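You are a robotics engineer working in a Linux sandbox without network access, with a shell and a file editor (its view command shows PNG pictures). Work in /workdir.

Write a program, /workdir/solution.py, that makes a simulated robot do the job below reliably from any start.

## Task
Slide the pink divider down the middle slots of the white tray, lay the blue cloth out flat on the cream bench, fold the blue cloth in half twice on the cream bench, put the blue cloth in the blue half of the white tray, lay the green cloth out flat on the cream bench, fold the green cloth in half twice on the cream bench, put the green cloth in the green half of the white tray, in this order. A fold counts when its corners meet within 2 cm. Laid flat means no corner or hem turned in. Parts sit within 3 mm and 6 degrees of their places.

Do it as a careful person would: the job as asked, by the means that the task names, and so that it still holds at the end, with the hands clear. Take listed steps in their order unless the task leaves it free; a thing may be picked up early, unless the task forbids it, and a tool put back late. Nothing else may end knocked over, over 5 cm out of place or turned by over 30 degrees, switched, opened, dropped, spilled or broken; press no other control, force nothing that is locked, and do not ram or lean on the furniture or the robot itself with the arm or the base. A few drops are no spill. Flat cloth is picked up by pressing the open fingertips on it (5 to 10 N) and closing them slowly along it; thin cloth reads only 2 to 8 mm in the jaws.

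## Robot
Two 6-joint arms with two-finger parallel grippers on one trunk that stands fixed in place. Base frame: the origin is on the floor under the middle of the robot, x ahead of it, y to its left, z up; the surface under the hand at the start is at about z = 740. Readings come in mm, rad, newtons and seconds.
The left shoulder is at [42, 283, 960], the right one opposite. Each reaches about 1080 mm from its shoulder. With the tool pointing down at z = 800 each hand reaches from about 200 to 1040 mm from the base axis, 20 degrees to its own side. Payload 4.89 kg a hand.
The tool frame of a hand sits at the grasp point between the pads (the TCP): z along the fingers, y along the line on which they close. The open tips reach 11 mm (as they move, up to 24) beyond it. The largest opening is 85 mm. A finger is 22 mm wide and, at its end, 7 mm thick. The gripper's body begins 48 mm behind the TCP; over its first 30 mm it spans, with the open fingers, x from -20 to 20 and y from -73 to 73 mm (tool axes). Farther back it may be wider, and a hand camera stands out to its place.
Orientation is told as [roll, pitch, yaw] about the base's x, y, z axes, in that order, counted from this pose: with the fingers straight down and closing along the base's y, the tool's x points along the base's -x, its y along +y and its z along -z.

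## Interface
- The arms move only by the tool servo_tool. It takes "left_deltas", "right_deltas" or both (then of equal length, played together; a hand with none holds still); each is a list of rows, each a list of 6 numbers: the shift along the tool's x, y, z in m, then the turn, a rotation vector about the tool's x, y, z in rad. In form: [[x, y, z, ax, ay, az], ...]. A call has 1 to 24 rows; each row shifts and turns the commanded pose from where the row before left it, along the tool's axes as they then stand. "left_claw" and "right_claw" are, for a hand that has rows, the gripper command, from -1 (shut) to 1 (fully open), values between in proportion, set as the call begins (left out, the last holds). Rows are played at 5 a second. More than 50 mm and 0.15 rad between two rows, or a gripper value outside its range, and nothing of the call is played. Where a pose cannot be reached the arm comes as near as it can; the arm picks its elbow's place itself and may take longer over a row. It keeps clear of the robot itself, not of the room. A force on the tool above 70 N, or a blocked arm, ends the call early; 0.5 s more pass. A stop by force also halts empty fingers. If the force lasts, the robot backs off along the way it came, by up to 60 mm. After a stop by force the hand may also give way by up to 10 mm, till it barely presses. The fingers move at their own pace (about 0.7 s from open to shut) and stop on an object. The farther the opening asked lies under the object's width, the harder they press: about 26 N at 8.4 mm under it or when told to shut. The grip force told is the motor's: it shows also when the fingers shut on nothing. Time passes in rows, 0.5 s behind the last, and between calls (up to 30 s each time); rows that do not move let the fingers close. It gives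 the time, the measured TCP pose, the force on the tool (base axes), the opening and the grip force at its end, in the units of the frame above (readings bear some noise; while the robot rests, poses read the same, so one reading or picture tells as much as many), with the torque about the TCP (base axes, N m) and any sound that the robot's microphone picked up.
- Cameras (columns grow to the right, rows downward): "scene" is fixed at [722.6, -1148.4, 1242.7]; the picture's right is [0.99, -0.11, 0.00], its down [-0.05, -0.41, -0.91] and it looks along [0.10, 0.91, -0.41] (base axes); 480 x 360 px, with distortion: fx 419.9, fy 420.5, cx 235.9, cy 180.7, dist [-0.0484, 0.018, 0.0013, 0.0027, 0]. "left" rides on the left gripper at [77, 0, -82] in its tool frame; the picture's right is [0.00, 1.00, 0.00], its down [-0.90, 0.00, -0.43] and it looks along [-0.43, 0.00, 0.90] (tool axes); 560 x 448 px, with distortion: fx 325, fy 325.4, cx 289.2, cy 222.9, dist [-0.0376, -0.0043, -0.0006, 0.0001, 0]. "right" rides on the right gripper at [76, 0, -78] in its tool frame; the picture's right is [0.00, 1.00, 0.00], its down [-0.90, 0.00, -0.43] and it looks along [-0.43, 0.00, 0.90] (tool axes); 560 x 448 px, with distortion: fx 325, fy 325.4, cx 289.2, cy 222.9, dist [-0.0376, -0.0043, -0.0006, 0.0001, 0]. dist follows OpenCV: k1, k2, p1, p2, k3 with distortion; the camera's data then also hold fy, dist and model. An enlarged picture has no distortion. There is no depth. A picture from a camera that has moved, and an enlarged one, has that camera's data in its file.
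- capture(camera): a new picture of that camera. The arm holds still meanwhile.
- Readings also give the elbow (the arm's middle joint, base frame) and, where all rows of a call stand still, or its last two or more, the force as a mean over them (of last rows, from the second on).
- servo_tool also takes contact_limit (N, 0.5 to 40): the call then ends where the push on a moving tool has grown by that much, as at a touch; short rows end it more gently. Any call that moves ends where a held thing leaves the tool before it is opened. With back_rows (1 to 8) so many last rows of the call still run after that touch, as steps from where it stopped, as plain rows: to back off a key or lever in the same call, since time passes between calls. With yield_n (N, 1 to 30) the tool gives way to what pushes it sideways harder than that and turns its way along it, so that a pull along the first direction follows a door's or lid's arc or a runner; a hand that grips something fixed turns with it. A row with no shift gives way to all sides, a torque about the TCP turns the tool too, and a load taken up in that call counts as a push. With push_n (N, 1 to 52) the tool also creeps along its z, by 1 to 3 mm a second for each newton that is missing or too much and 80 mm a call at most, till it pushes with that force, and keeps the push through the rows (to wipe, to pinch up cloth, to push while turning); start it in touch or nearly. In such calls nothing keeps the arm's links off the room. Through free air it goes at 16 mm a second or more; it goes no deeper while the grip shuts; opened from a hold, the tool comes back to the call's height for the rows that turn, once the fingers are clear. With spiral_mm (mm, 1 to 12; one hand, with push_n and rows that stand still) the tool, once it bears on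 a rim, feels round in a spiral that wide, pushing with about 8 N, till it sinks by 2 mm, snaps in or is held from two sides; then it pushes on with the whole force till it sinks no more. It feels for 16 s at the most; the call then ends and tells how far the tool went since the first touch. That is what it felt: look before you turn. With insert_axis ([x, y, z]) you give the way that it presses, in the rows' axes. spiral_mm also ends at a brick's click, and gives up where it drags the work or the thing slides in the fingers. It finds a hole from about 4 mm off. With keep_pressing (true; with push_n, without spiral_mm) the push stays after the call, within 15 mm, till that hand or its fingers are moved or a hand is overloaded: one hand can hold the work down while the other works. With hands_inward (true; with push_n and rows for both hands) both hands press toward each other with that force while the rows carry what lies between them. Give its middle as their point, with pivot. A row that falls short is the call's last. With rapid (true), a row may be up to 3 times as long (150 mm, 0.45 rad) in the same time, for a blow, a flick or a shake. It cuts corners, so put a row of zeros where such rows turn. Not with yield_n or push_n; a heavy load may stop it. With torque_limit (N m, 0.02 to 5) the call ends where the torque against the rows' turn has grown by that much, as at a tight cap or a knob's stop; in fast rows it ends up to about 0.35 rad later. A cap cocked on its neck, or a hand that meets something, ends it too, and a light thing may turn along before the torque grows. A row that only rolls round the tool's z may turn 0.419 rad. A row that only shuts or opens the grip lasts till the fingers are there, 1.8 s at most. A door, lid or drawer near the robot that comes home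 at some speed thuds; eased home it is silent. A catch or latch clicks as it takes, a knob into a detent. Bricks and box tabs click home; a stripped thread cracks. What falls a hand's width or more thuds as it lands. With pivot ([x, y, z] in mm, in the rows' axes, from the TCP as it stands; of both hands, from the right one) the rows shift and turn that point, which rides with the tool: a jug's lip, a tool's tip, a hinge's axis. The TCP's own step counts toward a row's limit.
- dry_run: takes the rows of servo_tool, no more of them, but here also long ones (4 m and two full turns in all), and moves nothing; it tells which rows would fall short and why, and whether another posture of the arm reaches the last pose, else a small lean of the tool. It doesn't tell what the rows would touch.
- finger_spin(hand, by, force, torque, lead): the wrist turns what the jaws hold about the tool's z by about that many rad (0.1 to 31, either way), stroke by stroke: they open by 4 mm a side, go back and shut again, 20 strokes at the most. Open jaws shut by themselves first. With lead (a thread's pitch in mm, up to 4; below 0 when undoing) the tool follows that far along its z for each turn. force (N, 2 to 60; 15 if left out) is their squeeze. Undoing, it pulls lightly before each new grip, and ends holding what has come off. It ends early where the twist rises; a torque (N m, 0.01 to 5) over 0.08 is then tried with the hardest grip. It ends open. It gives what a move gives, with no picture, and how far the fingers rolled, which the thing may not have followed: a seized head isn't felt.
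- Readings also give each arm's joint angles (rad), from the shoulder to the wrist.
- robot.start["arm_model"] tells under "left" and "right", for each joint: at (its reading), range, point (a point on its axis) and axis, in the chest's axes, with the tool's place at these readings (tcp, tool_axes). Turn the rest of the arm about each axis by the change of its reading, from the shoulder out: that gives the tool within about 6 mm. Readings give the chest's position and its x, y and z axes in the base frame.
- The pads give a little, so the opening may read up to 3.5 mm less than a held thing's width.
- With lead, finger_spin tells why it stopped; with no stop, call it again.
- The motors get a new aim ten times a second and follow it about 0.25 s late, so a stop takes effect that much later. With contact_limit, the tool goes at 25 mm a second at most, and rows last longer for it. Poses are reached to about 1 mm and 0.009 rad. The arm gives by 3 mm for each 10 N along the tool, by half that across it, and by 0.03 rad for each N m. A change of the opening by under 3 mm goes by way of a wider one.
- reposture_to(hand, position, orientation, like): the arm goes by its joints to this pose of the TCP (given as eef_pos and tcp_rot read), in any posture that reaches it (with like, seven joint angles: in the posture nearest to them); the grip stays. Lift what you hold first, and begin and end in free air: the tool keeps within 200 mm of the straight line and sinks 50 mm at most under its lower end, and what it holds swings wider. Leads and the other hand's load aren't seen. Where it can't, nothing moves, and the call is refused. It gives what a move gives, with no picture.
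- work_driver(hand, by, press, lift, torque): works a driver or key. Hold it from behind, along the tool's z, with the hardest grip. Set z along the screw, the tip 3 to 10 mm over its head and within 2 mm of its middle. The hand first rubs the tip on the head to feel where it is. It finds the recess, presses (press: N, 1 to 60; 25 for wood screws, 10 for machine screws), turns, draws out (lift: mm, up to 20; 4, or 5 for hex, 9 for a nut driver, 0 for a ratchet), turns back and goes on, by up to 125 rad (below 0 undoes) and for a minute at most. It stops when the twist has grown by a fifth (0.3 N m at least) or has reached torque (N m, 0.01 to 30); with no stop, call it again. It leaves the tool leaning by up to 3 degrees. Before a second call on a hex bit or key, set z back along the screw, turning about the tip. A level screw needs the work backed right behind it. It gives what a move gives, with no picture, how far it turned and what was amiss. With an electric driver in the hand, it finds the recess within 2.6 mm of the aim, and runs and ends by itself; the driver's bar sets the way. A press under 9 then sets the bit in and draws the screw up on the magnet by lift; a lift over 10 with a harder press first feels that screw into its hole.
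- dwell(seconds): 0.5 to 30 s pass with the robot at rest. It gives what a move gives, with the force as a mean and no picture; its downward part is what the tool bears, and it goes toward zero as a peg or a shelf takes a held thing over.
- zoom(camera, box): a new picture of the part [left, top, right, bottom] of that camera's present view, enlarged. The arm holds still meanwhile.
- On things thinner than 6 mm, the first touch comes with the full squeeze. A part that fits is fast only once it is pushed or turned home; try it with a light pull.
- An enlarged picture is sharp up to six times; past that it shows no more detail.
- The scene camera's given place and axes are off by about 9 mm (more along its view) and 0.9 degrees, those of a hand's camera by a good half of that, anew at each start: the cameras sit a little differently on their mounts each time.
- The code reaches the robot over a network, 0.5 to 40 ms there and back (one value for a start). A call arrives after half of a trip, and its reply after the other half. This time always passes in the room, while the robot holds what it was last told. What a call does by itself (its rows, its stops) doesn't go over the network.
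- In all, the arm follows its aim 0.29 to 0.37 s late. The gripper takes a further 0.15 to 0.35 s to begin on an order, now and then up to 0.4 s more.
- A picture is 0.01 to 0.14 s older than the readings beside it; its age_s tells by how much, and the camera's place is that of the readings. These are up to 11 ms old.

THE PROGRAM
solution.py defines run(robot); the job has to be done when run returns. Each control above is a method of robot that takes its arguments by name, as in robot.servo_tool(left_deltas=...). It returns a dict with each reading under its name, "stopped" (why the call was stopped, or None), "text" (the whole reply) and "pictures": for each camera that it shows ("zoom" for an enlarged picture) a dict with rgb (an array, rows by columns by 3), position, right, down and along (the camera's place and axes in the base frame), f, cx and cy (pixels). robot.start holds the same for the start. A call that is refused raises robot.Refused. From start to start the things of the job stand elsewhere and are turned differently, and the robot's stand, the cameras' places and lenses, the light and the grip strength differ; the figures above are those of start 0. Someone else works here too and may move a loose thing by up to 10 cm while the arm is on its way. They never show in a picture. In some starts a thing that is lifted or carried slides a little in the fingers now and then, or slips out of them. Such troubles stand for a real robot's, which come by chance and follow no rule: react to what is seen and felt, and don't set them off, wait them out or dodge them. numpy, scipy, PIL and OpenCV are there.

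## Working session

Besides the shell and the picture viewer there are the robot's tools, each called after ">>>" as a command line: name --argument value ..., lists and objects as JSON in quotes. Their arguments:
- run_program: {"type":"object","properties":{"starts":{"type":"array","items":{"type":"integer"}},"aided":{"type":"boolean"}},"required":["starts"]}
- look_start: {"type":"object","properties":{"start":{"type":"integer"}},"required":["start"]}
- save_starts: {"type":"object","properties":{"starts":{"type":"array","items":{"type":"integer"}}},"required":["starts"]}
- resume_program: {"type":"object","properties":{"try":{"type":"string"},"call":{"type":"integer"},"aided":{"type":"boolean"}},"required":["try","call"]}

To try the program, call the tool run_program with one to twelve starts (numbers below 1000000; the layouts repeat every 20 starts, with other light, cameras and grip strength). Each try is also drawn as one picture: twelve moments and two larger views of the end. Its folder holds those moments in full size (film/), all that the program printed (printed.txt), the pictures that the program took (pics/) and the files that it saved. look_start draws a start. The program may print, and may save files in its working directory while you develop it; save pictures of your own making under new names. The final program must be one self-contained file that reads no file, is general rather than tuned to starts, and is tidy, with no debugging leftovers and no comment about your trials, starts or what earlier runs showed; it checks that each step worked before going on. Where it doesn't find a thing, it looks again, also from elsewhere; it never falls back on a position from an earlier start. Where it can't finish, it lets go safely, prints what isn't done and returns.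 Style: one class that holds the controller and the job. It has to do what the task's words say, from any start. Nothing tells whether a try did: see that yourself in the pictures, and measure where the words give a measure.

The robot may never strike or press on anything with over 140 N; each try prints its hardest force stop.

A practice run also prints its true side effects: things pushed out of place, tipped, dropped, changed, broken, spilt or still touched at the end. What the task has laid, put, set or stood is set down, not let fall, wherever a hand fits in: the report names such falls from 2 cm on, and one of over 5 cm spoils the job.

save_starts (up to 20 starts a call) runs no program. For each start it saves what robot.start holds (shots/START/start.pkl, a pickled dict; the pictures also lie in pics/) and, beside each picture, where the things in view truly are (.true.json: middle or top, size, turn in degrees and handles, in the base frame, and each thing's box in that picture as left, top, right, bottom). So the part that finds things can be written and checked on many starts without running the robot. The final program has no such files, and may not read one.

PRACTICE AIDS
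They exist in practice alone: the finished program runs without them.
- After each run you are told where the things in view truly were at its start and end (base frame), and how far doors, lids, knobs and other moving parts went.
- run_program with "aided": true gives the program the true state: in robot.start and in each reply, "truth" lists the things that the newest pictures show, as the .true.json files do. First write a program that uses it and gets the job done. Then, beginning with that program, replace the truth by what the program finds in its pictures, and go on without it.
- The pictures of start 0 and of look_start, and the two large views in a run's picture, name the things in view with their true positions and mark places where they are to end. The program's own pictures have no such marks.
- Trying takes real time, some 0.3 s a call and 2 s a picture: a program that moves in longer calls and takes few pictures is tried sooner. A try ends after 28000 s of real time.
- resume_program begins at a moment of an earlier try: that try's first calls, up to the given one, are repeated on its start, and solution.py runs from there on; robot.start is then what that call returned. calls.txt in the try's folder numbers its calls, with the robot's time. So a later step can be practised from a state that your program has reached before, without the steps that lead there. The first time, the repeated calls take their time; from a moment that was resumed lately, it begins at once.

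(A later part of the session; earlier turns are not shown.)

View /workdir/view/s.png

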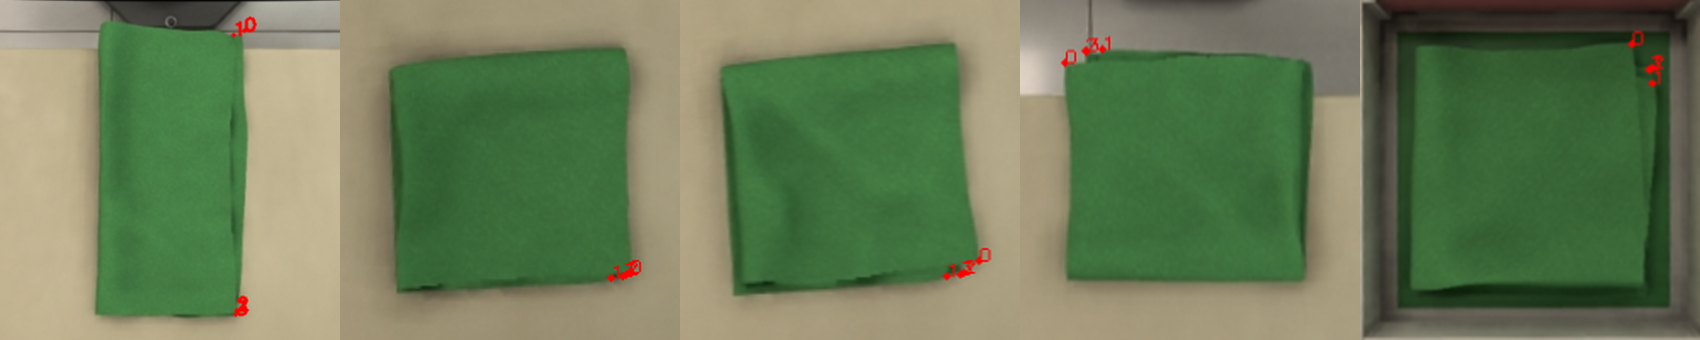

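```bash
cd /workdir; wc -l dev/final.py; sed -n 1,420p dev/final.py
```

```text
1253 dev/final.py
"""Seat the divider in the tray, then flatten each cloth, fold it twice and lay it in its half of the tray.

The bench's front edge does much of the work: a crumpled cloth is slid over it until its folds have dropped open,
and a hem that stands out over it can be clamped between the fingers without a pleat.

Lengths are in mm and angles in degrees. A pose is the point between the shut fingertips together with the tool's
axes, a ring is a closed outline on the bench, and a chart is a map of the bench with a cell for each millimetre.
"""
from contextlib import suppress
from itertools import chain, product

import cv2
import numpy as np
from numpy.linalg import norm
from scipy.ndimage import gaussian_filter1d, map_coordinates, minimum_filter1d
from scipy.optimize import least_squares
from scipy.spatial.transform import Rotation

# The robot. HAND_BALLS cover the gripper and its camera: x, y, z from the fingertips in tool axes, and the radius.
HANDS = ("left", "right")
SIDE = {"left": 1.0, "right": -1.0}
OTHER = {"left": "right", "right": "left"}
UP = np.array([0.0, 0.0, 1.0])
FINGERS_DOWN = np.diag([-1.0, 1.0, -1.0])
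TIP, OPEN = 24.0, 85.0
CAMERA = np.array([77.0, 0.0, -104.0])
ARM_BASE = np.array([60.0, 420.0, 960.0])
UPPER_ARM, FOREARM, WRIST_ASIDE, WRIST_LINK, WRIST_TO_TIP = 425.0, 392.0, 127.0, 100.0, 266.0
HAND_BALLS = np.array([[0, 10, -12, 14], [0, -10, -12, 14], [0, 18, -40, 21], [0, -18, -40, 21],
                       [0, 40, -65, 22], [0, -40, -65, 22], [0, 50, -88, 22], [0, -50, -88, 22],
                       [0, 0, -85, 30], [0, 0, -130, 42], [0, 0, -170, 42], [0, 0, -210, 45],
                       [0, 0, -250, 48], [0, 0, -290, 48], [80, 0, -116, 25], [-29, 0, -118, 24]], float)
MAP_ORIGIN, MAP_SHAPE = np.array([250.0, -750.0]), (900, 1500)

# The things. HEM is the side of a cloth, CREASE the length that the bend of a fold takes up.
TRAY_HALF, TRAY_FLOOR, TRAY_WALL = np.array([190.0, 94.0]), 3.5, 32.5
DIVIDER_HALF = np.array([89.0, 4.0, 25.0])
BOX = np.array(list(product((-1.0, 1.0), repeat=3)))
COLOURS = ("blue", "green")
HEM, CREASE = 272.0, 6.0

# How they are handled.
CLOTH_IN_JAWS, DIVIDER_IN_JAWS = 0.6, 3.0
PINCH_FORCE, PINCH_GAP = 7.0, 44.0
SLIDE_FORCE, SLIDE_SPEED, CREASE_FORCE = 7.0, 100.0, 10.0
SCOOP_TILT, FOLD_LEAN, CARRY_LEAN, STOW_LEAN, SPLAY = 42.0, 34.0, 40.0, 27.0, 6.0
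FOLD_OVERHANG, FOLD_INSET, STOW_OVERHANG, STOW_INSET = 22.0, 20.0, 25.0, 45.0

# The steps of the job.
DIVIDE = "slide the divider into its slots"
FLATTEN, FOLD, STOW = "lay the {} cloth out flat", "fold the {} cloth twice", "put the {} cloth in the tray"
STEPS = [DIVIDE] + [step.format(colour) for colour in COLOURS for step in (FLATTEN, FOLD, STOW)]


def unit(v):
    return np.asarray(v, float) / max(norm(v), 1e-9)


def spin(axis, degrees):
    return Rotation.from_rotvec(unit(axis) * np.radians(degrees)).as_matrix()


def turn_between(before, after):
    """The rotation vector (rad) from one set of axes to another, in the first of them."""
    return Rotation.from_matrix(before.T @ after).as_rotvec()


def blend(before, after, share):
    return before @ Rotation.from_rotvec(turn_between(before, after) * share).as_matrix()


def heading(v):
    return np.degrees(np.arctan2(v[1], v[0]))


def way(degrees):
    return np.array([np.cos(np.radians(degrees)), np.sin(np.radians(degrees)), 0.0])


def wrap(degrees, period=360.0, about=0.0):
    """The angle that differs from this one by whole periods and lies nearest to about."""
    return about + (degrees - about + period / 2) % period - period / 2


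def attitude(yaw=0.0, pitch=0.0, roll=0.0):
    return Rotation.from_euler("xyz", [roll, pitch, yaw], degrees=True).as_matrix() @ FINGERS_DOWN


def leaned(axes, toward, degrees):
    """The tool's axes with the wrist leaning this way from above the fingertips."""
    return spin(np.cross(UP, toward), degrees) @ axes


def shortening(opening):
    """How far the fingertips draw back as the jaws open."""
    return 57 - np.sqrt(57 ** 2 - max(opening / 2 - 6, 0) ** 2)


def touching(axes, opening):
    """How high the point between the shut fingertips is when the fingers, this far open, touch the ground."""
    return np.abs(axes[2]) @ [11, opening / 2 + 6, -shortening(opening)]


def fit_line(points):
    """A point on the line through these points, its direction from the first to the last, and their scatter."""
    middle = points.mean(0)
    _, spread, axes = np.linalg.svd(points - middle, full_matrices=False)
    return middle, axes[0] * np.sign(axes[0] @ (points[-1] - points[0]) + 1e-9), spread[1] / np.sqrt(len(points))


def crossing(first, second):
    """Where two lines on the bench meet, each given as a point and a direction."""
    normal = np.cross(UP, second[1])
    return first[0] + first[1] * ((second[0] - first[0]) @ normal) / (first[1] @ normal + 1e-9)


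def rectangle(centre, degrees, half):
    return centre[:2] + np.array([[1, 1], [-1, 1], [-1, -1], [1, -1]]) * half @ spin(UP, degrees)[:2, :2].T


def area(ring):
    return cv2.contourArea(ring[:, :2].astype(np.float32))


def paint(chart, ring, value):
    cv2.fillPoly(chart, [np.round(ring[:, :2] - MAP_ORIGIN)[:, ::-1].astype(np.int32)], value)


def footprint(*rings):
    chart = np.zeros(MAP_SHAPE, np.uint8)
    for ring in rings:
        paint(chart, ring, 1)
    return chart


def depths(chart, metric=cv2.DIST_L2):
    """How far each cell lies within the marked part of the chart."""
    return cv2.distanceTransform(chart.astype(np.uint8), metric, 5)


def read(chart, points):
    return chart[tuple(np.clip(points[..., :2] - MAP_ORIGIN, 0, np.array(MAP_SHAPE) - 1).astype(int).T)]


def facing(corners, outward):
    """The two corners of the side that faces this way and the two behind them, left first as seen from outside."""
    first = np.argmax(np.cross([unit(side) for side in corners - np.roll(corners, 1, 0)], UP) @ outward)
    return corners[[first - 1, first]], corners[[first - 2, first - 3]]


def outer_contours(mask):
    return cv2.findContours(mask.astype(np.uint8), cv2.RETR_EXTERNAL, cv2.CHAIN_APPROX_NONE)[0]


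def colour_mask(rgb, colour):
    """Which pixels are blue, green or pink, judged by colour ratios so that shade does not matter."""
    r, g, b = np.moveaxis(np.log(cv2.GaussianBlur(rgb.astype(np.float32), (0, 0), 0.7) + 4), 2, 0)
    if colour == "blue":
        return (b - r > 0.4) & (b - g > 0.12)
    if colour == "green":
        return (g - r > 0.22) & (g - b > 0.2)
    return (r - g > 0.5) & (b - g > -0.1)


class Job:
    """The controller of both arms and the job that they do. A step that goes wrong raises RuntimeError."""

    def __init__(self, robot):
        self.robot = robot
        self.state = robot.start
        self.mount = {hand: np.zeros(6) for hand in HANDS}
        self.bench = 740.0
        self.tray = self.edge = self.inward = None
        self.held = {}
        self.done = set()
        self.top = np.zeros(MAP_SHAPE, np.uint8)
        self.things = {}
        self.dice = np.random.default_rng(0)

    # Moving the arms

    def axes(self, hand):
        return Rotation.from_euler("xyz", self.state[hand + "_tcp_rot"]).as_matrix() @ FINGERS_DOWN

    def tip(self, hand):
        return np.array(self.state[hand + "_eef_pos"]) + TIP * self.axes(hand)[:, 2]

    def opening(self, hand):
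        return self.state[hand + "_gripper_width"]

    def at(self, point, height=0.0):
        return np.array([point[0], point[1], self.bench + height])

    def cells(self, chart):
        """The points of the bench that this chart marks."""
        return np.pad(np.argwhere(chart), ((0, 0), (0, 1))) + self.at(MAP_ORIGIN)

    def pose(self, hand):
        return self.tip(hand), self.axes(hand)

    def arm(self, hand, pose):
        """Reach to spare (mm), roll of the last joint (degrees) and balls that cover the arm at this pose."""
        tip, axes = pose
        base = ARM_BASE * [1, SIDE[hand], 1]
        wrist = tip - WRIST_TO_TIP * axes[:, 2]
        radius = max(norm((wrist - base)[:2]), WRIST_ASIDE)
        ahead = way(heading(wrist - base) + SIDE[hand] * np.degrees(np.arcsin(WRIST_ASIDE / radius)))
        across = np.cross(UP, ahead)
        link = unit(np.cross(axes[:, 2], across))
        knee = wrist - WRIST_LINK * link
        end = knee + SIDE[hand] * WRIST_ASIDE * across
        span = norm(end - base)
        along = (end - base) / span
        foot = (UPPER_ARM ** 2 - FOREARM ** 2 + span ** 2) / (2 * span)
        elbow = base + foot * along + np.sqrt(max(UPPER_ARM ** 2 - foot ** 2, 0)) * np.cross(along, across)
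        centres = np.vstack([np.linspace(wrist, knee - 20 * link, 4), np.linspace(knee, end, 4)[1:],
                             np.linspace(end, elbow, 8)[1:]])
        balls = np.vstack([np.c_[tip + HAND_BALLS[:, :3] @ axes.T, HAND_BALLS[:, 3]],
                           np.c_[centres, np.full(len(centres), 49.0)]])
        roll = np.degrees(np.arctan2(-link @ axes[:, 1], -link @ axes[:, 0]))
        return min(UPPER_ARM + FOREARM - span, radius - 250, wrist[0] - 270), roll, balls

    def clearance(self, poses):
        a, b = (self.arm(h, poses.get(h) or self.pose(h))[2] for h in HANDS)
        return (norm(a[:, None, :3] - b[:, :3], axis=2) - a[:, None, 3] - b[:, 3]).min()

    def reaches(self, hand, pose, spare=10.0):
        margin, roll, _ = self.arm(hand, pose)
        return margin > spare and abs(roll) < 165

    def servo(self, rows, jaws=None, **options):
        for hand, width in (jaws or {}).items():
            options[hand + "_claw"] = float(np.clip(2 * width / OPEN - 1, -1, 1))
        self.state = self.robot.servo_tool(**{h + "_deltas": r for h, r in rows.items()}, **options)
        return not self.state["stopped"]

    def tracks(self, paths, speed=235.0, ease=False):
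        """The poses, row by row, that take the hands through these paths together. None keeps a point or axes."""
        poses = {}
        count = max(len(path) for path in paths.values())
        for hand, path in paths.items():
            poses[hand] = [self.pose(hand)]
            for point, axes in path + [(None, None)] * (count - len(path)):
                p, a = poses[hand][-1]
                poses[hand].append((p if point is None else np.array(point, float), a if axes is None else axes))
        lengths = np.full(count, 1e-6)
        for path in poses.values():
            for i, ((p, a), (q, b)) in enumerate(zip(path, path[1:])):
                shift = max(norm(q - p), norm(q - p - TIP * (b - a)[:, 2]))
                lengths[i] = max(lengths[i], 5 * shift / speed, norm(turn_between(a, b)) / 0.145)
        ends = np.r_[0, np.cumsum(lengths)]
        ramp = [0.25, 0.55, 0.85] if ease else []
        steps = np.array(ramp + [1.0] * int(np.ceil(max(ends[-1] - 2 * sum(ramp), 0))) + ramp[::-1])
        marks = np.interp(np.r_[0, np.cumsum(steps)] / steps.sum() * ends[-1], ends, np.arange(count + 1))
        tracks = {hand: [] for hand in poses}
        for hand, path in poses.items():
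            for mark in marks:
                i = min(int(mark), count - 1)
                (p, a), (q, b) = path[i], path[i + 1]
                tracks[hand].append((p + (q - p) * (mark - i), blend(a, b, mark - i)))
        return tracks

    def fault(self, tracks):
        """Why these tracks cannot be followed, or None if they can."""
        steps = [dict(zip(tracks, poses)) for poses in zip(*tracks.values())]
        gaps = [self.clearance(poses) for poses in steps]
        if min(gaps) < min(4.0, gaps[0] - 2):
            return "the hands would meet"
        for hand, track in tracks.items():
            margins, rolls = np.array([self.arm(hand, pose)[:2] for pose in track]).T
            rolls = np.abs(np.unwrap(rolls, period=360))
            if margins.min() < min(2.0, margins[0] - 2) or rolls.max() > max(172, rolls[0] + 1):
                return f"the {hand} hand cannot reach"
        return None

    def play(self, stages, **options):
        """Pass through these stages, each of which gives a pose for every hand that moves."""
        return self.move({hand: [stage[hand] for stage in stages] for hand in stages[0]}, **options)

    def rise(self, hands, height, **options):
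        return self.move({hand: (self.tip(hand) + height * UP, None) for hand in hands}, **options)

    def move(self, paths, speed=235.0, ease=False, rest=0, jaws=None, **options):
        """Follow these paths, then rest for so many rows. Tells whether the hands got there without being stopped."""
        paths = {h: p if isinstance(p, list) else [p] for h, p in paths.items()}
        for hand in jaws or {}:
            paths.setdefault(hand, [(None, None)])
        tracks = self.tracks(paths, speed, ease)
        fault = self.fault(tracks)
        if fault:
            raise RuntimeError(fault)
        rows = {hand: [np.r_[a.T @ (q - p - TIP * (b - a)[:, 2]) / 1000, turn_between(a, b)].tolist()
                       for (p, a), (q, b) in zip(track, track[1:])] + [[0.0] * 6] * rest
                for hand, track in tracks.items()}
        for first in range(0, len(next(iter(rows.values()))), 24):
            if not self.servo({h: r[first:first + 24] for h, r in rows.items()}, jaws, **options):
                return False
            if "out of reach" in self.state["text"]:
                raise RuntimeError("a hand fell short of its aim")
        return True

    def routes(self, goals):
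        """Paths to these poses that stay above the things on the bench and within the roll of the wrists."""
        paths = {}
        for hand, (point, axes) in goals.items():
            start, before = self.pose(hand)
            first, last = (np.r_[p[:2], max(p[2], self.bench + 75)] for p in (start, point))
            middle = blend(before, axes, 0.5)
            rolls = [self.arm(hand, pose)[1] for pose in ((first, before), ((first + last) / 2, middle), (last, axes))]
            if abs(wrap(rolls[1] - (rolls[0] + rolls[2]) / 2)) > 90:
                middle = middle @ spin(UP, 180)
            paths[hand] = [(first, before), ((first + last) / 2, middle), (last, axes), (point, axes)]
        return paths

    def parked(self, hand):
        return self.at([400, 430 * SIDE[hand]], 230), attitude()

    def travel(self, goals, **options):
        """Go to these poses; a free hand that is in the way steps aside first."""
        for hand in set(HANDS) - set(goals) - set(self.held):
            if self.fault(self.tracks(self.routes(goals))) or self.clearance(goals) < 60:
                self.move(self.routes({hand: self.parked(hand)}))
        return self.move(self.routes(goals), **options)

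    def set_jaws(self, jaws, rest=4, **options):
        return self.servo({h: [[0.0] * 6] * rest for h in jaws}, jaws, **options)

    def alone(self, goals, **options):
        """Go to these poses while any other hand steps aside."""
        return self.travel({hand: self.parked(hand) for hand in HANDS} | goals, **options)

    def let_go(self, hands, width=40, back=0):
        """Open the jaws, draw the fingers back this far, and lift them clear."""
        self.set_jaws({hand: max(width, self.opening(hand) + 16) for hand in hands}, rest=1)
        self.held = {hand: thing for hand, thing in self.held.items() if hand not in hands}
        clear = {hand: self.tip(hand) - back * self.axes(hand)[:, 2] for hand in hands}
        self.move({hand: [(point, None), (point + 45 * UP, None)] for hand, point in clear.items()}, speed=100)

    # Looking with the hand cameras

    def look(self, hand):
        pic = self.robot.capture(camera=hand)["pictures"][hand]
        other = OTHER[hand]
        return dict(pic, hand=hand, opening=self.opening(hand), balls=self.arm(other, self.pose(other))[2])

    def vantage(self, hand, point, distance, yaw, lean):
        """A pose whose camera sees the point clear of the fingers, leaning toward the arm's base as far as needed."""
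        hinge = np.cross(UP, ARM_BASE * [1, SIDE[hand], 1] - point)
        for tilt in np.arange(lean, 60, 5):
            axes = spin(hinge, tilt) @ attitude(yaw, 10)
            pose = point + distance * spin(hinge, tilt) @ UP - axes @ CAMERA, axes
            if self.reaches(hand, pose, 25):
                return pose
        raise RuntimeError(f"the {hand} camera cannot be brought there")

    def watch(self, hand, point, distance, yaw=0.0, lean=0.0, height=0.0):
        """Take a picture of this point, with the other hand out of the way unless it holds something."""
        goals = {h: self.parked(h) for h in HANDS if h not in self.held}
        goals[hand] = self.vantage(hand, self.at(point, height), distance, yaw, lean)
        if self.fault(self.tracks(self.routes(goals))):
            goals = {hand: goals[hand]}
        self.travel(goals, rest=2, jaws={} if hand in self.held else {hand: OPEN})
        return self.look(hand)

    def camera(self, pic):
        """The camera's place and axes, corrected for how it sits on its mount."""
        mount = self.mount[pic["hand"]]
        axes = np.stack([pic["right"], pic["down"], pic["along"]], 1)
        return pic["position"] + axes @ mount[:3], axes @ Rotation.from_rotvec(mount[3:]).as_matrix()

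    def project(self, pic, points):
        place, axes = self.camera(pic)
        q = (points - place) @ axes
        x, y = np.moveaxis(np.clip(q[..., :2] / np.maximum(q[..., 2:], 1e-3), -1.4, 1.4), -1, 0)
        k1, k2, p1, p2, k3 = pic["dist"]
        r = x * x + y * y
        s = 1 + r * (k1 + r * (k2 + r * k3))
        u = x * s + 2 * p1 * x * y + p2 * (r + 2 * x * x)
        v = y * s + p1 * (r + 2 * y * y) + 2 * p2 * x * y
        return np.stack([pic["f"] * u + pic["cx"], pic["fy"] * v + pic["cy"]], -1)

    def uncovered(self, pic, pixels):
        u, v = pixels.T
        rows, columns = pic["rgb"].shape[:2]
        fingers = (v > pic["cy"] + 15 + pic["opening"] / 4) & (np.abs(u - pic["cx"]) > 1.45 * pic["opening"] - 22)
        return (u > 4) & (u < columns - 5) & (v > 4) & (v < rows - 5) & ~fingers

    def in_sight(self, pic, points):
        """Which points are within the picture and hidden neither by its own fingers nor by the other arm."""
        place = self.camera(pic)[0]
        rays = (points - place) / norm(points - place, axis=1, keepdims=True)
        balls = pic["balls"][:, :3] - place
        misses = (balls ** 2).sum(1) - np.maximum(rays @ balls.T, 0) ** 2 > (pic["balls"][:, 3] + 4) ** 2
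        return self.uncovered(pic, self.project(pic, points)) & misses.all(1)

    def plan_view(self, pic, height=1.0, step=1):
        """The picture as a chart of the plane this high above the bench, rows along x and columns along y."""
        x, y = np.mgrid[:MAP_SHAPE[0]:step, :MAP_SHAPE[1]:step]
        uv = self.project(pic, np.stack([x, y, 0 * x], -1) + self.at(MAP_ORIGIN, height)).astype(np.float32)
        return cv2.remap(pic["rgb"], uv[..., 0], uv[..., 1], cv2.INTER_LINEAR)

    def blobs(self, mask, step=1, least=500):
        """The rings round the marked regions of at least this area, the largest first."""
        rings = [(c[:, 0, ::-1] * step + MAP_ORIGIN).astype(np.float32) for c in outer_contours(mask)]
        return sorted((r for r in rings if cv2.contourArea(r) > least), key=cv2.contourArea, reverse=True)

    def search(self, near=None, hands=HANDS):
        """Pictures from one place after another, beginning where the thing was last seen."""
        spots = [(630, -260, 0), (630, 220, 0), (700, -30, 60), (800, -450, 40), (800, 400, -40),
                 (520, -250, 0), (520, 250, 0)]
        for x, y, yaw in ([] if near is None else [(*near[:2], 0)]) + spots:
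            try:
                yield self.watch(max(hands, key=lambda h: SIDE[h] * y), (x, y), 470, yaw)
            except RuntimeError:
                continue

    # Finding the tray and the bench

    def spot_tray(self, pic):
        """Rough tray (x, y, z, heading, patch offset, patch half sizes) from its blue and green floor patches."""
```

```bash
cd /workdir; sed -n 420,830p dev/final.py
```

```text
        """Rough tray (x, y, z, heading, patch offset, patch half sizes) from its blue and green floor patches."""
        view = self.plan_view(pic, TRAY_FLOOR, 2)
        patches = {}
        for colour in ("blue", "green"):
            boxes = [(cv2.minAreaRect(r), cv2.contourArea(r)) for r in self.blobs(colour_mask(view, colour), 2, 14000)]
            patches[colour] = [box for box, size in boxes if size > 0.88 * np.prod(box[1]) and max(box[1]) < 185]
        for blue, green in product(patches["blue"], patches["green"]):
            between = np.subtract(green[0], blue[0])
            if 165 < norm(between) < 220:
                turn = wrap(green[2], 90, heading(between))
                return np.r_[blue[0] + between / 2, self.bench + TRAY_FLOOR, turn, 97, 80, 80]
        return None

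    def patch_rims(self, tray):
        """Points along the rims of both floor patches, with their outward normals."""
        offset, a, b = tray[4:]
        run = np.linspace(-0.9, 0.9, 15)
        rims = [(c + s * a, k * b, s, 0) for c in (-offset, offset) for s in (-1, 1) for k in run]
        rims += [(c + k * a, s * b, 0, s) for c in (-offset, offset) for s in (-1, 1) for k in run]
        axes = spin(UP, tray[3])[:, :2]
        return np.array(rims)[:, :2] @ axes.T + tray[:3], np.array(rims)[:, 2:] @ axes.T

    def patch_edges(self, pic, tray, span):
        """Where the picture shows the rims within so many pixels: places, normals and which of them count."""
        points, outward = self.patch_rims(tray)
        uv = self.project(pic, points)
        normals = (self.project(pic, points + np.cross(UP, outward)) - uv)[:, ::-1] * [1, -1]
        normals *= np.sign((normals * (self.project(pic, points + outward) - uv)).sum(1, keepdims=True))
        normals /= norm(normals, axis=1, keepdims=True) + 1e-9
        sight = self.camera(pic)[0] - points
        floor, rim = ((points + sight * h / sight[:, 2:] - tray[:3]) @ spin(UP, tray[3]) for h in (0, TRAY_WALL + 2))
        good = (np.abs(rim[:, :2]) < TRAY_HALF - 7).all(1) & self.in_sight(pic, points)
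        if self.tray is not None:
            good &= (1.6 * rim[:, 0] - 0.6 * floor[:, 0]) * np.sign(floor[:, 0]) > 8
        steps = np.arange(-span, span + 0.01, 0.25)
        probes = uv[:, None] + steps[:, None] * normals[:, None]
        rgb = cv2.GaussianBlur(pic["rgb"].astype(np.float32), (0, 0), 1.0)
        pale = rgb[..., 0] if span < 3 else 150 * rgb[..., 0] / (rgb.max(2) + 5)
        profiles = map_coordinates(pale, [probes[..., 1], probes[..., 0]], order=3, mode="nearest")
        slope = 4 * np.gradient(profiles, axis=1)
        best = np.clip(slope.argmax(1), 1, len(steps) - 2)
        before, peak, after = (slope[np.arange(len(best)), best + k] for k in (-1, 0, 1))
        shift = 0.5 * (before - after) / (before - 2 * peak + after - 1e-9)
        return uv + (steps[best] + shift / 4)[:, None] * normals, normals, good & (peak > 5) & (np.abs(shift) < 1)

    def fit_tray(self, pics, tray, calibrate=False):
        """Fit the tray to the pictures, and with calibrate also the camera mounts. Tells whether it fits well."""
        free = np.arange(19) if calibrate else np.array([0, 1, 3])
        scale = np.r_[np.ones(7), np.tile([5, 5, 5, 0.01, 0.01, 0.01], 2)]
        state = np.r_[tray, self.mount["left"], self.mount["right"]]

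        def errors(values):
            state[free] = values
            points = self.patch_rims(state[:7])[0]
            self.mount = {"left": state[7:13].copy(), "right": state[13:].copy()}
            misses = [((self.project(pic, points) - uv) * normals).sum(1)[good]
                      for pic, (uv, normals, good) in zip(pics, edges)]
            return np.concatenate(misses + [0.3 * state[7:] / scale[7:]])

        for span in (24, 10, 4, 2):
            edges = [self.patch_edges(pic, state[:7], span) for pic in pics]
            left = errors(least_squares(errors, state[free], loss="soft_l1", f_scale=0.3, x_scale=scale[free]).x)[:-12]
        if len(left) < 25 or np.percentile(np.abs(left), 75) > (0.4 if calibrate else 1.0):
            return False
        self.tray = state[:7].copy()
        return True

    def calibrate(self):
        """Find the tray and learn from it how the hand cameras sit and how high the bench is."""
        for pic in self.search():
            tray = self.spot_tray(pic)
            if tray is None:
                continue
            near = "left" if tray[1] > 0 else "right"
            far, side = OTHER[near], SIDE[near]
            along = wrap(tray[3] + 90, 180, -60 * side)
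            views = [(far, 400, 80 * side, 25), (far, 300, 0, 30), (far, 330, 130 * side, 30),
                     (near, 330, 70 * side, 25), (near, 230, 0, -15), (near, 270, along, 0)]
            pics = [pic]
            for hand, *view in views:
                with suppress(RuntimeError):
                    pics.append(self.watch(hand, tray, *view))
            if self.fit_tray(pics, tray, calibrate=True):
                self.bench = self.tray[2] - TRAY_FLOOR
                return
            self.mount = {hand: np.zeros(6) for hand in HANDS}
        raise RuntimeError("the tray was not found")

    def find_tray(self, hand):
        """Bring the tray's place up to date, also if it has been moved."""
        along = wrap(self.tray[3] + 90, 180, -60 * SIDE[hand])
        close = (self.watch(hand, self.tray, distance, along) for distance in (300, 470))
        for pic in chain(close, self.search(hands=[hand])):
            tray = self.spot_tray(pic)
            guesses = [self.tray] if tray is None else [np.r_[tray[:4], self.tray[4:]], self.tray]
            if any(self.fit_tray([pic], guess) for guess in guesses):
                return
        raise RuntimeError("the tray was lost from sight")

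    def tray_hand(self):
        return "left" if self.tray[1] > 0 else "right"

    def tray_ring(self, margin=0.0):
        return rectangle(self.tray, self.tray[3], TRAY_HALF + margin)

    def compartment(self, colour):
        return self.at(self.tray[:3] + (1 if colour == "green" else -1) * self.tray[4] * way(self.tray[3]), TRAY_FLOOR)

    def square(self, colour, half):
        return footprint(rectangle(self.compartment(colour), self.tray[3], half))

    def tray_walls(self):
        return footprint(self.tray_ring()) > self.square("blue", 88) + self.square("green", 88)

    def find_edge(self, pics):
        """A point on the bench's front edge and the way inward, from the step between dark floor and pale bench."""
        reds = [np.log(cv2.GaussianBlur(pic["rgb"][..., 0].astype(np.float32), (0, 0), 1.0) + 4) for pic in pics]
        offsets, runs = np.arange(280, 700, 2.0), np.arange(-500, 500, 10)
        lines = []
        for turn in np.arange(-20, 20.1, 0.5):
            grid = self.at([0, 0]) + offsets[:, None, None] * way(turn) + runs[:, None] * way(turn + 90)
            points = grid.reshape(-1, 3)
            votes = np.zeros(len(points))
            for pic, red in zip(pics, reds):
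                a, b, c, d = (map_coordinates(red, self.project(pic, points + side * way(turn)).T[::-1], order=1)
                              for side in (-10, -3, 3, 10))
                votes += np.clip(np.minimum(c - b, d - a), -0.1, 0.3) * self.in_sight(pic, points)
            votes = votes.reshape(len(offsets), -1).sum(1) * (offsets < (self.tray_ring() @ way(turn)[:2]).min() - 5)
            lines.append((votes.max(), offsets[votes.argmax()], turn))
        _, offset, turn = max(lines)
        return self.at(offset * way(turn)), way(turn)

    def obstacles(self, name):
        """A chart of all that stands on the bench but this thing."""
        return footprint(self.tray_ring(), *(ring for other, ring in self.things.items() if other != name))

    def work_spot(self, name, half_depth=165, half_width=165):
        """The middle of a free patch of the bench, as nearly of this size as can be, that both hands can work on."""
        x, y = np.indices(MAP_SHAPE) + MAP_ORIGIN[:, None, None]
        remote = np.hypot(x - 590, 0.6 * y)
        free = depths(self.top > self.obstacles(name), cv2.DIST_C)
        room = minimum_filter1d(free, 2 * (half_width - half_depth) + 1, axis=1)
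        merit = np.minimum(room, half_depth) - 0.03 * remote - np.maximum(remote - 70, 0)
        return self.cells(merit == merit.max())[0]

    def survey(self):
        """Map the cloths, the bench's front edge and as much of its top as the things on it show to be there."""
        views = ("right", (620, -130)), ("right", (540, -130)), ("left", (540, 200)), ("left", (730, 220))
        pics = [self.watch(hand, spot, 470) for hand, spot in views]
        for pic, colour in product(pics, COLOURS):
            with suppress(RuntimeError):
                ring = self.outline(pic, colour)
                self.things[colour] = max(ring, self.things.get(colour, ring), key=area)
        self.edge, self.inward = self.find_edge(pics)
        along = np.cross(UP, self.inward)
        runs = np.concatenate([ring[:, :2] @ along[:2] for ring in (self.tray_ring(), *self.things.values())])
        ends = self.edge + np.outer([runs.min() - 30, runs.max() + 30], along)
        paint(self.top, np.vstack([ends, ends[::-1] + 500 * self.inward]), 1)

    # Finding the cloths

    def outline(self, pic, colour):
        """The cloth's outline on the bench, anticlockwise, a point for each millimetre."""
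        mask = colour_mask(self.plan_view(pic), colour).astype(np.uint8)
        paint(mask, self.tray_ring(), 0)
        rings = self.blobs(cv2.morphologyEx(mask, cv2.MORPH_CLOSE, np.ones((3, 3))), least=2500)
        if not rings:
            raise RuntimeError(f"the {colour} cloth is not in sight")
        ring = gaussian_filter1d(rings[0].astype(float), 1.0, axis=0, mode="wrap")
        ring = np.vstack([ring, ring[:1]])[::int(np.sign(cv2.contourArea(rings[0], True)))]
        run = np.r_[0, np.cumsum(norm(np.diff(ring, axis=0), axis=1))]
        marks = np.arange(0, run[-1], 1.0)
        x, y = (np.interp(marks, run, values) for values in ring.T)
        return np.c_[x, y, np.full(len(marks), self.bench)]

    def shade(self, pic, points):
        """The logarithm of the brightness with which the picture shows these points."""
        u, v = self.project(pic, np.array(points)).T
        brightness = cv2.GaussianBlur(pic["rgb"].sum(2, np.float32), (0, 0), 0.8)
        return np.log(map_coordinates(brightness, [v, u], order=1, mode="nearest") + 10)

    def hem_direction(self, pic, ring):
        """The way a hem runs from the outline's likeliest true corner: square, sharp, smooth and lying low."""
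        back, ahead = np.roll(ring, 12, 0) - ring, np.roll(ring, -12, 0) - ring
        angles = (heading(back.T) - heading(ahead.T)) % 360
        seen = self.in_sight(pic, ring)
        found = [(np.inf, -self.inward)]
        for i in np.flatnonzero((angles == minimum_filter1d(angles, 31, mode="wrap")) & (angles < 165)):
            sides = [fit_line(ring.take(i + sign * np.arange(5, 30), 0, mode="wrap")) for sign in (1, -1)]
            a, b = sides[0][1], sides[1][1]
            angle = (heading(b) - heading(a)) % 360
            if angle > 165 or not seen.take(range(i - 24, i + 25), mode="wrap").all():
                continue
            blunt = norm(crossing(*sides) - ring[i])
            point = crossing(*sides) if blunt < 4 else ring[i]
            near, far = (self.shade(pic, [point + run * edge + side * np.cross(edge, UP)
                                          for run in range(5, 36, 3) for side, edge in ((out, a), (-out, b))])
                         for out in (5, 22))
            within = self.shade(pic, [point + u * a + v * b for u in range(6, 30, 3) for v in range(6, 42 - u, 3)])
            wavy, shadow = max(side[2] for side in sides), max(np.mean(far - near), 0)
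            flaws = np.array([(angle - 87) / (10 if angle > 87 else 14), np.clip(blunt - 2, 0, 6) / 2,
                              wavy / 0.8, shadow / 0.12, within.std() / 0.12])
            found.append((flaws @ flaws, a))
        return min(found, key=lambda choice: choice[0])[1]

    def extremes(self, ring):
        """The indices of the outline's four outermost points."""
        box = cv2.boxPoints(cv2.minAreaRect(ring[:, :2].astype(np.float32)))
        diagonals = np.array([unit(box[k] - box[k - 1]) + unit(box[k] - box[k - 3]) for k in range(4)])
        return np.sort((ring[:, :2] @ diagonals.T).argmax(0))

    def quad(self, ring, share=7 / 8):
        """Four corners, each fitted to this share of the sides next to it, and how far the outline strays from them."""
        marks = self.extremes(ring)
        spans = np.diff(np.r_[marks, marks[0] + len(ring)])
        if spans.min() < 40:
            return ring[marks], np.inf
        runs = [np.arange(int(share * span / 7), int(share * span)) for span in spans]
        corners = np.array([crossing(fit_line(ring.take(mark + runs[k], 0, mode="wrap")),
                                     fit_line(ring.take(mark - runs[k - 1], 0, mode="wrap")))
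                            for k, mark in enumerate(marks)])
        rim = np.vstack([np.linspace(corners[k - 1], corners[k], 150) for k in range(4)])
        distances = norm(ring[:, None] - rim, axis=2)
        return corners, max(distances.min(0).max(), distances.min(1).max())

    def find_cloth(self, colour):
        """A picture of the whole cloth and its outline in it."""
        near = self.things[colour].mean(0) if colour in self.things else None
        for pic in self.search(near):
            with suppress(RuntimeError):
                ring = self.outline(pic, colour)
                if not self.in_sight(pic, ring).all() or norm(ring.mean(0)[:2] - pic["position"][:2]) > 70:
                    pic = next(self.search((ring.min(0) + ring.max(0)) / 2))
                    ring = self.outline(pic, colour)
                self.things[colour] = ring
                return pic, ring
        raise RuntimeError(f"the {colour} cloth was not found")

    def coloured(self, hand, colour, ring):
        """The share of what the hand's camera sees within this outline that has this colour."""
        pic = self.look(hand)
        points = self.cells(depths(footprint(ring) & self.top) > 12)[::31]
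        u, v = self.project(pic, points[self.in_sight(pic, points)]).astype(int).T
        return (colour_mask(pic["rgb"], colour)[v, u].sum() + 1) / (len(u) + 1)

    def unmoved(self, colour, hand):
        """Whether the cloth still lies where it was last seen. In doubt the hands look from above and come back."""
        ring, poses = self.things[colour], {h: self.pose(h) for h in HANDS}
        if self.coloured(hand, colour, ring) > 0.95:
            return True
        return norm(self.find_cloth(colour)[1].mean(0) - ring.mean(0)) < 12 and self.travel(poses)

    # The divider

    def pink_extremes(self, pic):
        """Directions in the picture, and how far the pink region reaches in each where nothing cuts it off."""
        mask = colour_mask(cv2.resize(pic["rgb"], None, fx=2, fy=2, interpolation=cv2.INTER_CUBIC), "pink")
        contours = outer_contours(cv2.morphologyEx(mask.astype(np.uint8), cv2.MORPH_OPEN, np.ones((3, 3))))
        areas = [cv2.contourArea(c) for c in contours]
        if max(areas, default=0) < 500:
            return np.zeros((0, 2)), np.zeros(0)
        points = np.vstack([c[:, 0] for c, size in zip(contours, areas) if size > 0.1 * max(areas)]) / 2 - 0.25
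        directions = np.array([way(a)[:2] for a in range(0, 360, 5)])
        outermost = points[(points @ directions.T).argmax(0)]
        free = self.uncovered(pic, outermost)
        return directions[free], (outermost * directions).sum(1)[free]

    def fit_divider(self, pics, centre, axes, slack):
        """The divider's centre, axes and misfit from its silhouettes; slack is the leeway along and about its axes."""
        extremes = [self.pink_extremes(pic) for pic in pics]

        def pose(values):
            change = values[:6] * slack
            return centre + axes @ change[:3], axes @ Rotation.from_rotvec(np.radians(change[3:])).as_matrix()

        def errors(values):
            middle, turn = pose(values)
            corners = middle + BOX * DIVIDER_HALF @ turn.T
            misses = [(self.project(pic, corners) @ directions.T).max(0) - reach - values[6]
                      for pic, (directions, reach) in zip(pics, extremes)]
            return np.concatenate(misses + [2 * values])

        values = least_squares(errors, np.zeros(7), loss="soft_l1").x
        values = least_squares(errors, values, loss="cauchy", f_scale=0.8).x
        left = np.abs(errors(values)[:-7])
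        return *pose(values), np.median(left) if len(left) > 20 else np.inf

    def find_divider(self, near):
        """The centre and axes (length, thickness, height) of the divider, whether it stands or lies."""
        for pic in self.search(near):
            rings = self.blobs(colour_mask(self.plan_view(pic, 25, 2), "pink"), 2)
            if not rings:
                continue
            middle, size, turn = cv2.minAreaRect(rings[0])
            turn += 90 * (size[1] > size[0])
            hand = "left" if middle[1] > 100 else "right"
            across = wrap(turn + 90, 180, -20 * SIDE[hand])
            pics = [self.watch(hand, middle, 290, across, 35), self.watch(hand, middle, 270, across)]
            standing = self.fit_divider(pics, self.at(middle, 28.5), spin(UP, turn), [30, 30, 3, 1, 1, 15])
            fallen = spin(UP, turn) @ spin([1, 0, 0], 90)
            lying = self.fit_divider(pics, self.at(middle, 4), fallen, [30, 30, 10, 15, 5, 15])
            centre, axes, misfit = lying if lying[2] < 0.7 * standing[2] else standing
            if misfit < 1.5:
                return centre, axes @ spin([1, 0, 0], 180 * (axes[2, 1] + axes[2, 2] < 0))
        raise RuntimeError("the divider was not found")

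    def slot(self):
        """The divider's centre and axes when it is home."""
        return self.tray[:3] + DIVIDER_HALF[2] * UP, spin(UP, self.tray[3] + 90)

    def divider_grip(self, centre, axes):
        """The most upright grip on the top edge that reaches both the standing divider and the slots."""
        seat, seat_axes = self.slot()
        choices = []
        pitches, leans = (0, 15, -15, 28, -28, 40, -40), (0, 3, -3, 6, -6)
        for hand, flip, turn, pitch, lean in product(HANDS, (0, 180), (0, 180), pitches, leans):
            tilt = spin(axes[:, 0], lean) @ axes
            grip = centre - 17 * axes[:, 2] + 20 * tilt[:, 2], tilt @ attitude(flip, pitch)
            goal = seat + 50 * UP, seat_axes @ spin(UP, turn) @ attitude(flip, pitch)
            if all(self.reaches(hand, pose) for pose in (grip, (grip[0] + 45 * UP, grip[1]), goal)):
                rolls = sum(abs(self.arm(hand, pose)[1] + 40 * SIDE[hand]) for pose in (grip, goal))
                choices.append((abs(pitch) + 10 * abs(lean) + rolls / 20, hand, grip, tilt, turn))
        if not choices:
            raise RuntimeError("the divider is out of reach")
        return min(choices, key=lambda choice: choice[0])[1:]

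    def take_divider(self, centre, axes):
        """Grip and lift the divider. Gives the hand, the divider's pose in it and its turn in the slots, or None."""
        hand, (point, tool), leaning, turn = self.divider_grip(centre, axes)
        self.travel({hand: (point + 45 * UP, tool)}, jaws={hand: 50}, rest=2)
        moved = self.fit_divider([self.look(hand)], centre, axes, [4, 4, 0.1, 0.1, 0.1, 2])
        if norm(moved[0] - centre) > 5 or moved[2] > 4:
            return None
        if not self.move({hand: (point, tool)}, contact_limit=8):
            self.move({hand: (point + 45 * UP, tool)})
            return None
        self.set_jaws({hand: 0}, rest=1)
        tip, tool = self.pose(hand)
        length, thickness = unit(tool.T @ leaning[:, 0] * [1, 0, 1]), np.round(tool.T @ leaning[:, 1])
        self.held[hand] = "divider"
        self.move({hand: (tip + 45 * UP, None)}, speed=80)
        return hand, (tool.T @ (centre - tip) * [1, 0, 1], np.c_[length, thickness, np.cross(length, thickness)]), turn

    def placing(self, hold, centre, axes):
        """The hand's pose that brings the held divider to this pose."""
        tool = axes @ hold[1].T
        return centre - tool @ hold[0], tool

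    def check_hold(self, hand, hold, turn):
        """Show the divider to the other camera. Gives its pose in the hand, or None if it is gone."""
        spot = self.at([600, 170 * SIDE[hand]], 130)
        sight = heading(spot - ARM_BASE * [1, -SIDE[hand], 1])
        shown = self.placing(hold, spot, spin(UP, wrap(sight + 90, 180, self.tray[3] + 90 + turn)))
        if self.opening(hand) < DIVIDER_IN_JAWS or not self.travel({hand: shown}, ease=True):
            return None
        pic = self.watch(OTHER[hand], spot, 290, sight, 58, 130)
        tip, tool = self.pose(hand)
        slack = [10, 0.3, 10, 0.1, 10, 0.3]
        centre, axes, misfit = self.fit_divider([pic], tip + tool @ hold[0], tool @ hold[1], slack)
        seen = tool.T @ (centre - tip), tool.T @ axes
        slipped = norm(seen[0] - hold[0]) > 2.2 or norm(turn_between(hold[1], seen[1])) > 0.016
        return seen if slipped and misfit < 1.5 else hold

    def slide_in(self, hand, hold, turn, aside):
        """One lower corner into its slot and against the wall, then the other, then down. Tells whether it went in.

        A divider that stalls is drawn up again; if the tray comes up with it, it is in the slots after all.
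        """
        def pose(height, along=0.0, tilt=0.0):
            seat, axes = self.slot()
            axes = axes @ spin(UP, turn)
            corner = DIVIDER_HALF * [1, 0, -1]
            tilted = axes @ spin([0, 1, 0], tilt)
            return self.placing(hold, seat + axes @ (corner + [along, aside, height]) - tilted @ corner, tilted)

        if not self.travel({hand: pose(TRAY_WALL + 30, -2, 5)}, ease=True, rest=2):
            return False
        if not self.fit_tray([self.look(hand)], self.tray):
            self.find_tray(hand)
            return False
        steps = [[pose(TRAY_WALL + 20, -2, 5), pose(TRAY_WALL + 5, -2, 5)],
                 [pose(TRAY_WALL - 9, -2, 5)],
                 [pose(TRAY_WALL - 9, 2, 5), pose(TRAY_WALL - 9, 2)]]
        if all(self.move({hand: path}, contact_limit=8) for path in steps):
            if self.move({hand: [pose(20, 1), pose(7, 1)]}, contact_limit=8):
                self.move({hand: pose(-1, 1)}, speed=10, contact_limit=4)
            return True
        self.rise([hand], 45, speed=50, rest=2)
        if self.fit_tray([self.look(hand)], self.tray):
            return False
        self.rise([hand], -45, contact_limit=8)
        return True

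    def stand_divider(self, hand, hold):
        """Stand the held divider on a free patch of the bench and let it go."""
        spot = self.work_spot("divider", 110, 110)
        poses = [self.placing(hold, spot + DIVIDER_HALF[2] * UP, spin(UP, turn)) for turn in (0, 180)]
        point, tool = min(poses, key=lambda pose: abs(self.arm(hand, pose)[1]))
        if self.travel({hand: (point + 35 * UP, tool)}, ease=True):
            self.move({hand: (point - 20 * UP, tool)}, speed=15, contact_limit=4)
        self.let_go([hand])

    def lift_lying_divider(self, centre, axes):
        """Grip the lying divider across its width. Gives the hand and its offset from the middle, or None."""
        choices = []
        for hand, flip, offset in product(HANDS, (1, -1), (50, -50)):
            tool = np.c_[flip * axes[:, 0], flip * axes[:, 2], -axes[:, 1]]
            grip = centre + tool @ [-offset, 0, 6], tool
            if all(self.reaches(hand, (grip[0] - back * tool[:, 2], tool)) for back in (0, 40)):
                room = read(depths(self.tray_walls() == 0), grip[0] + np.outer([-33, 33], tool[:, 1])).min()
                choices.append((min(room, 30) + offset / 10 - abs(self.arm(hand, grip)[1]) / 40, hand, grip, offset))
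```

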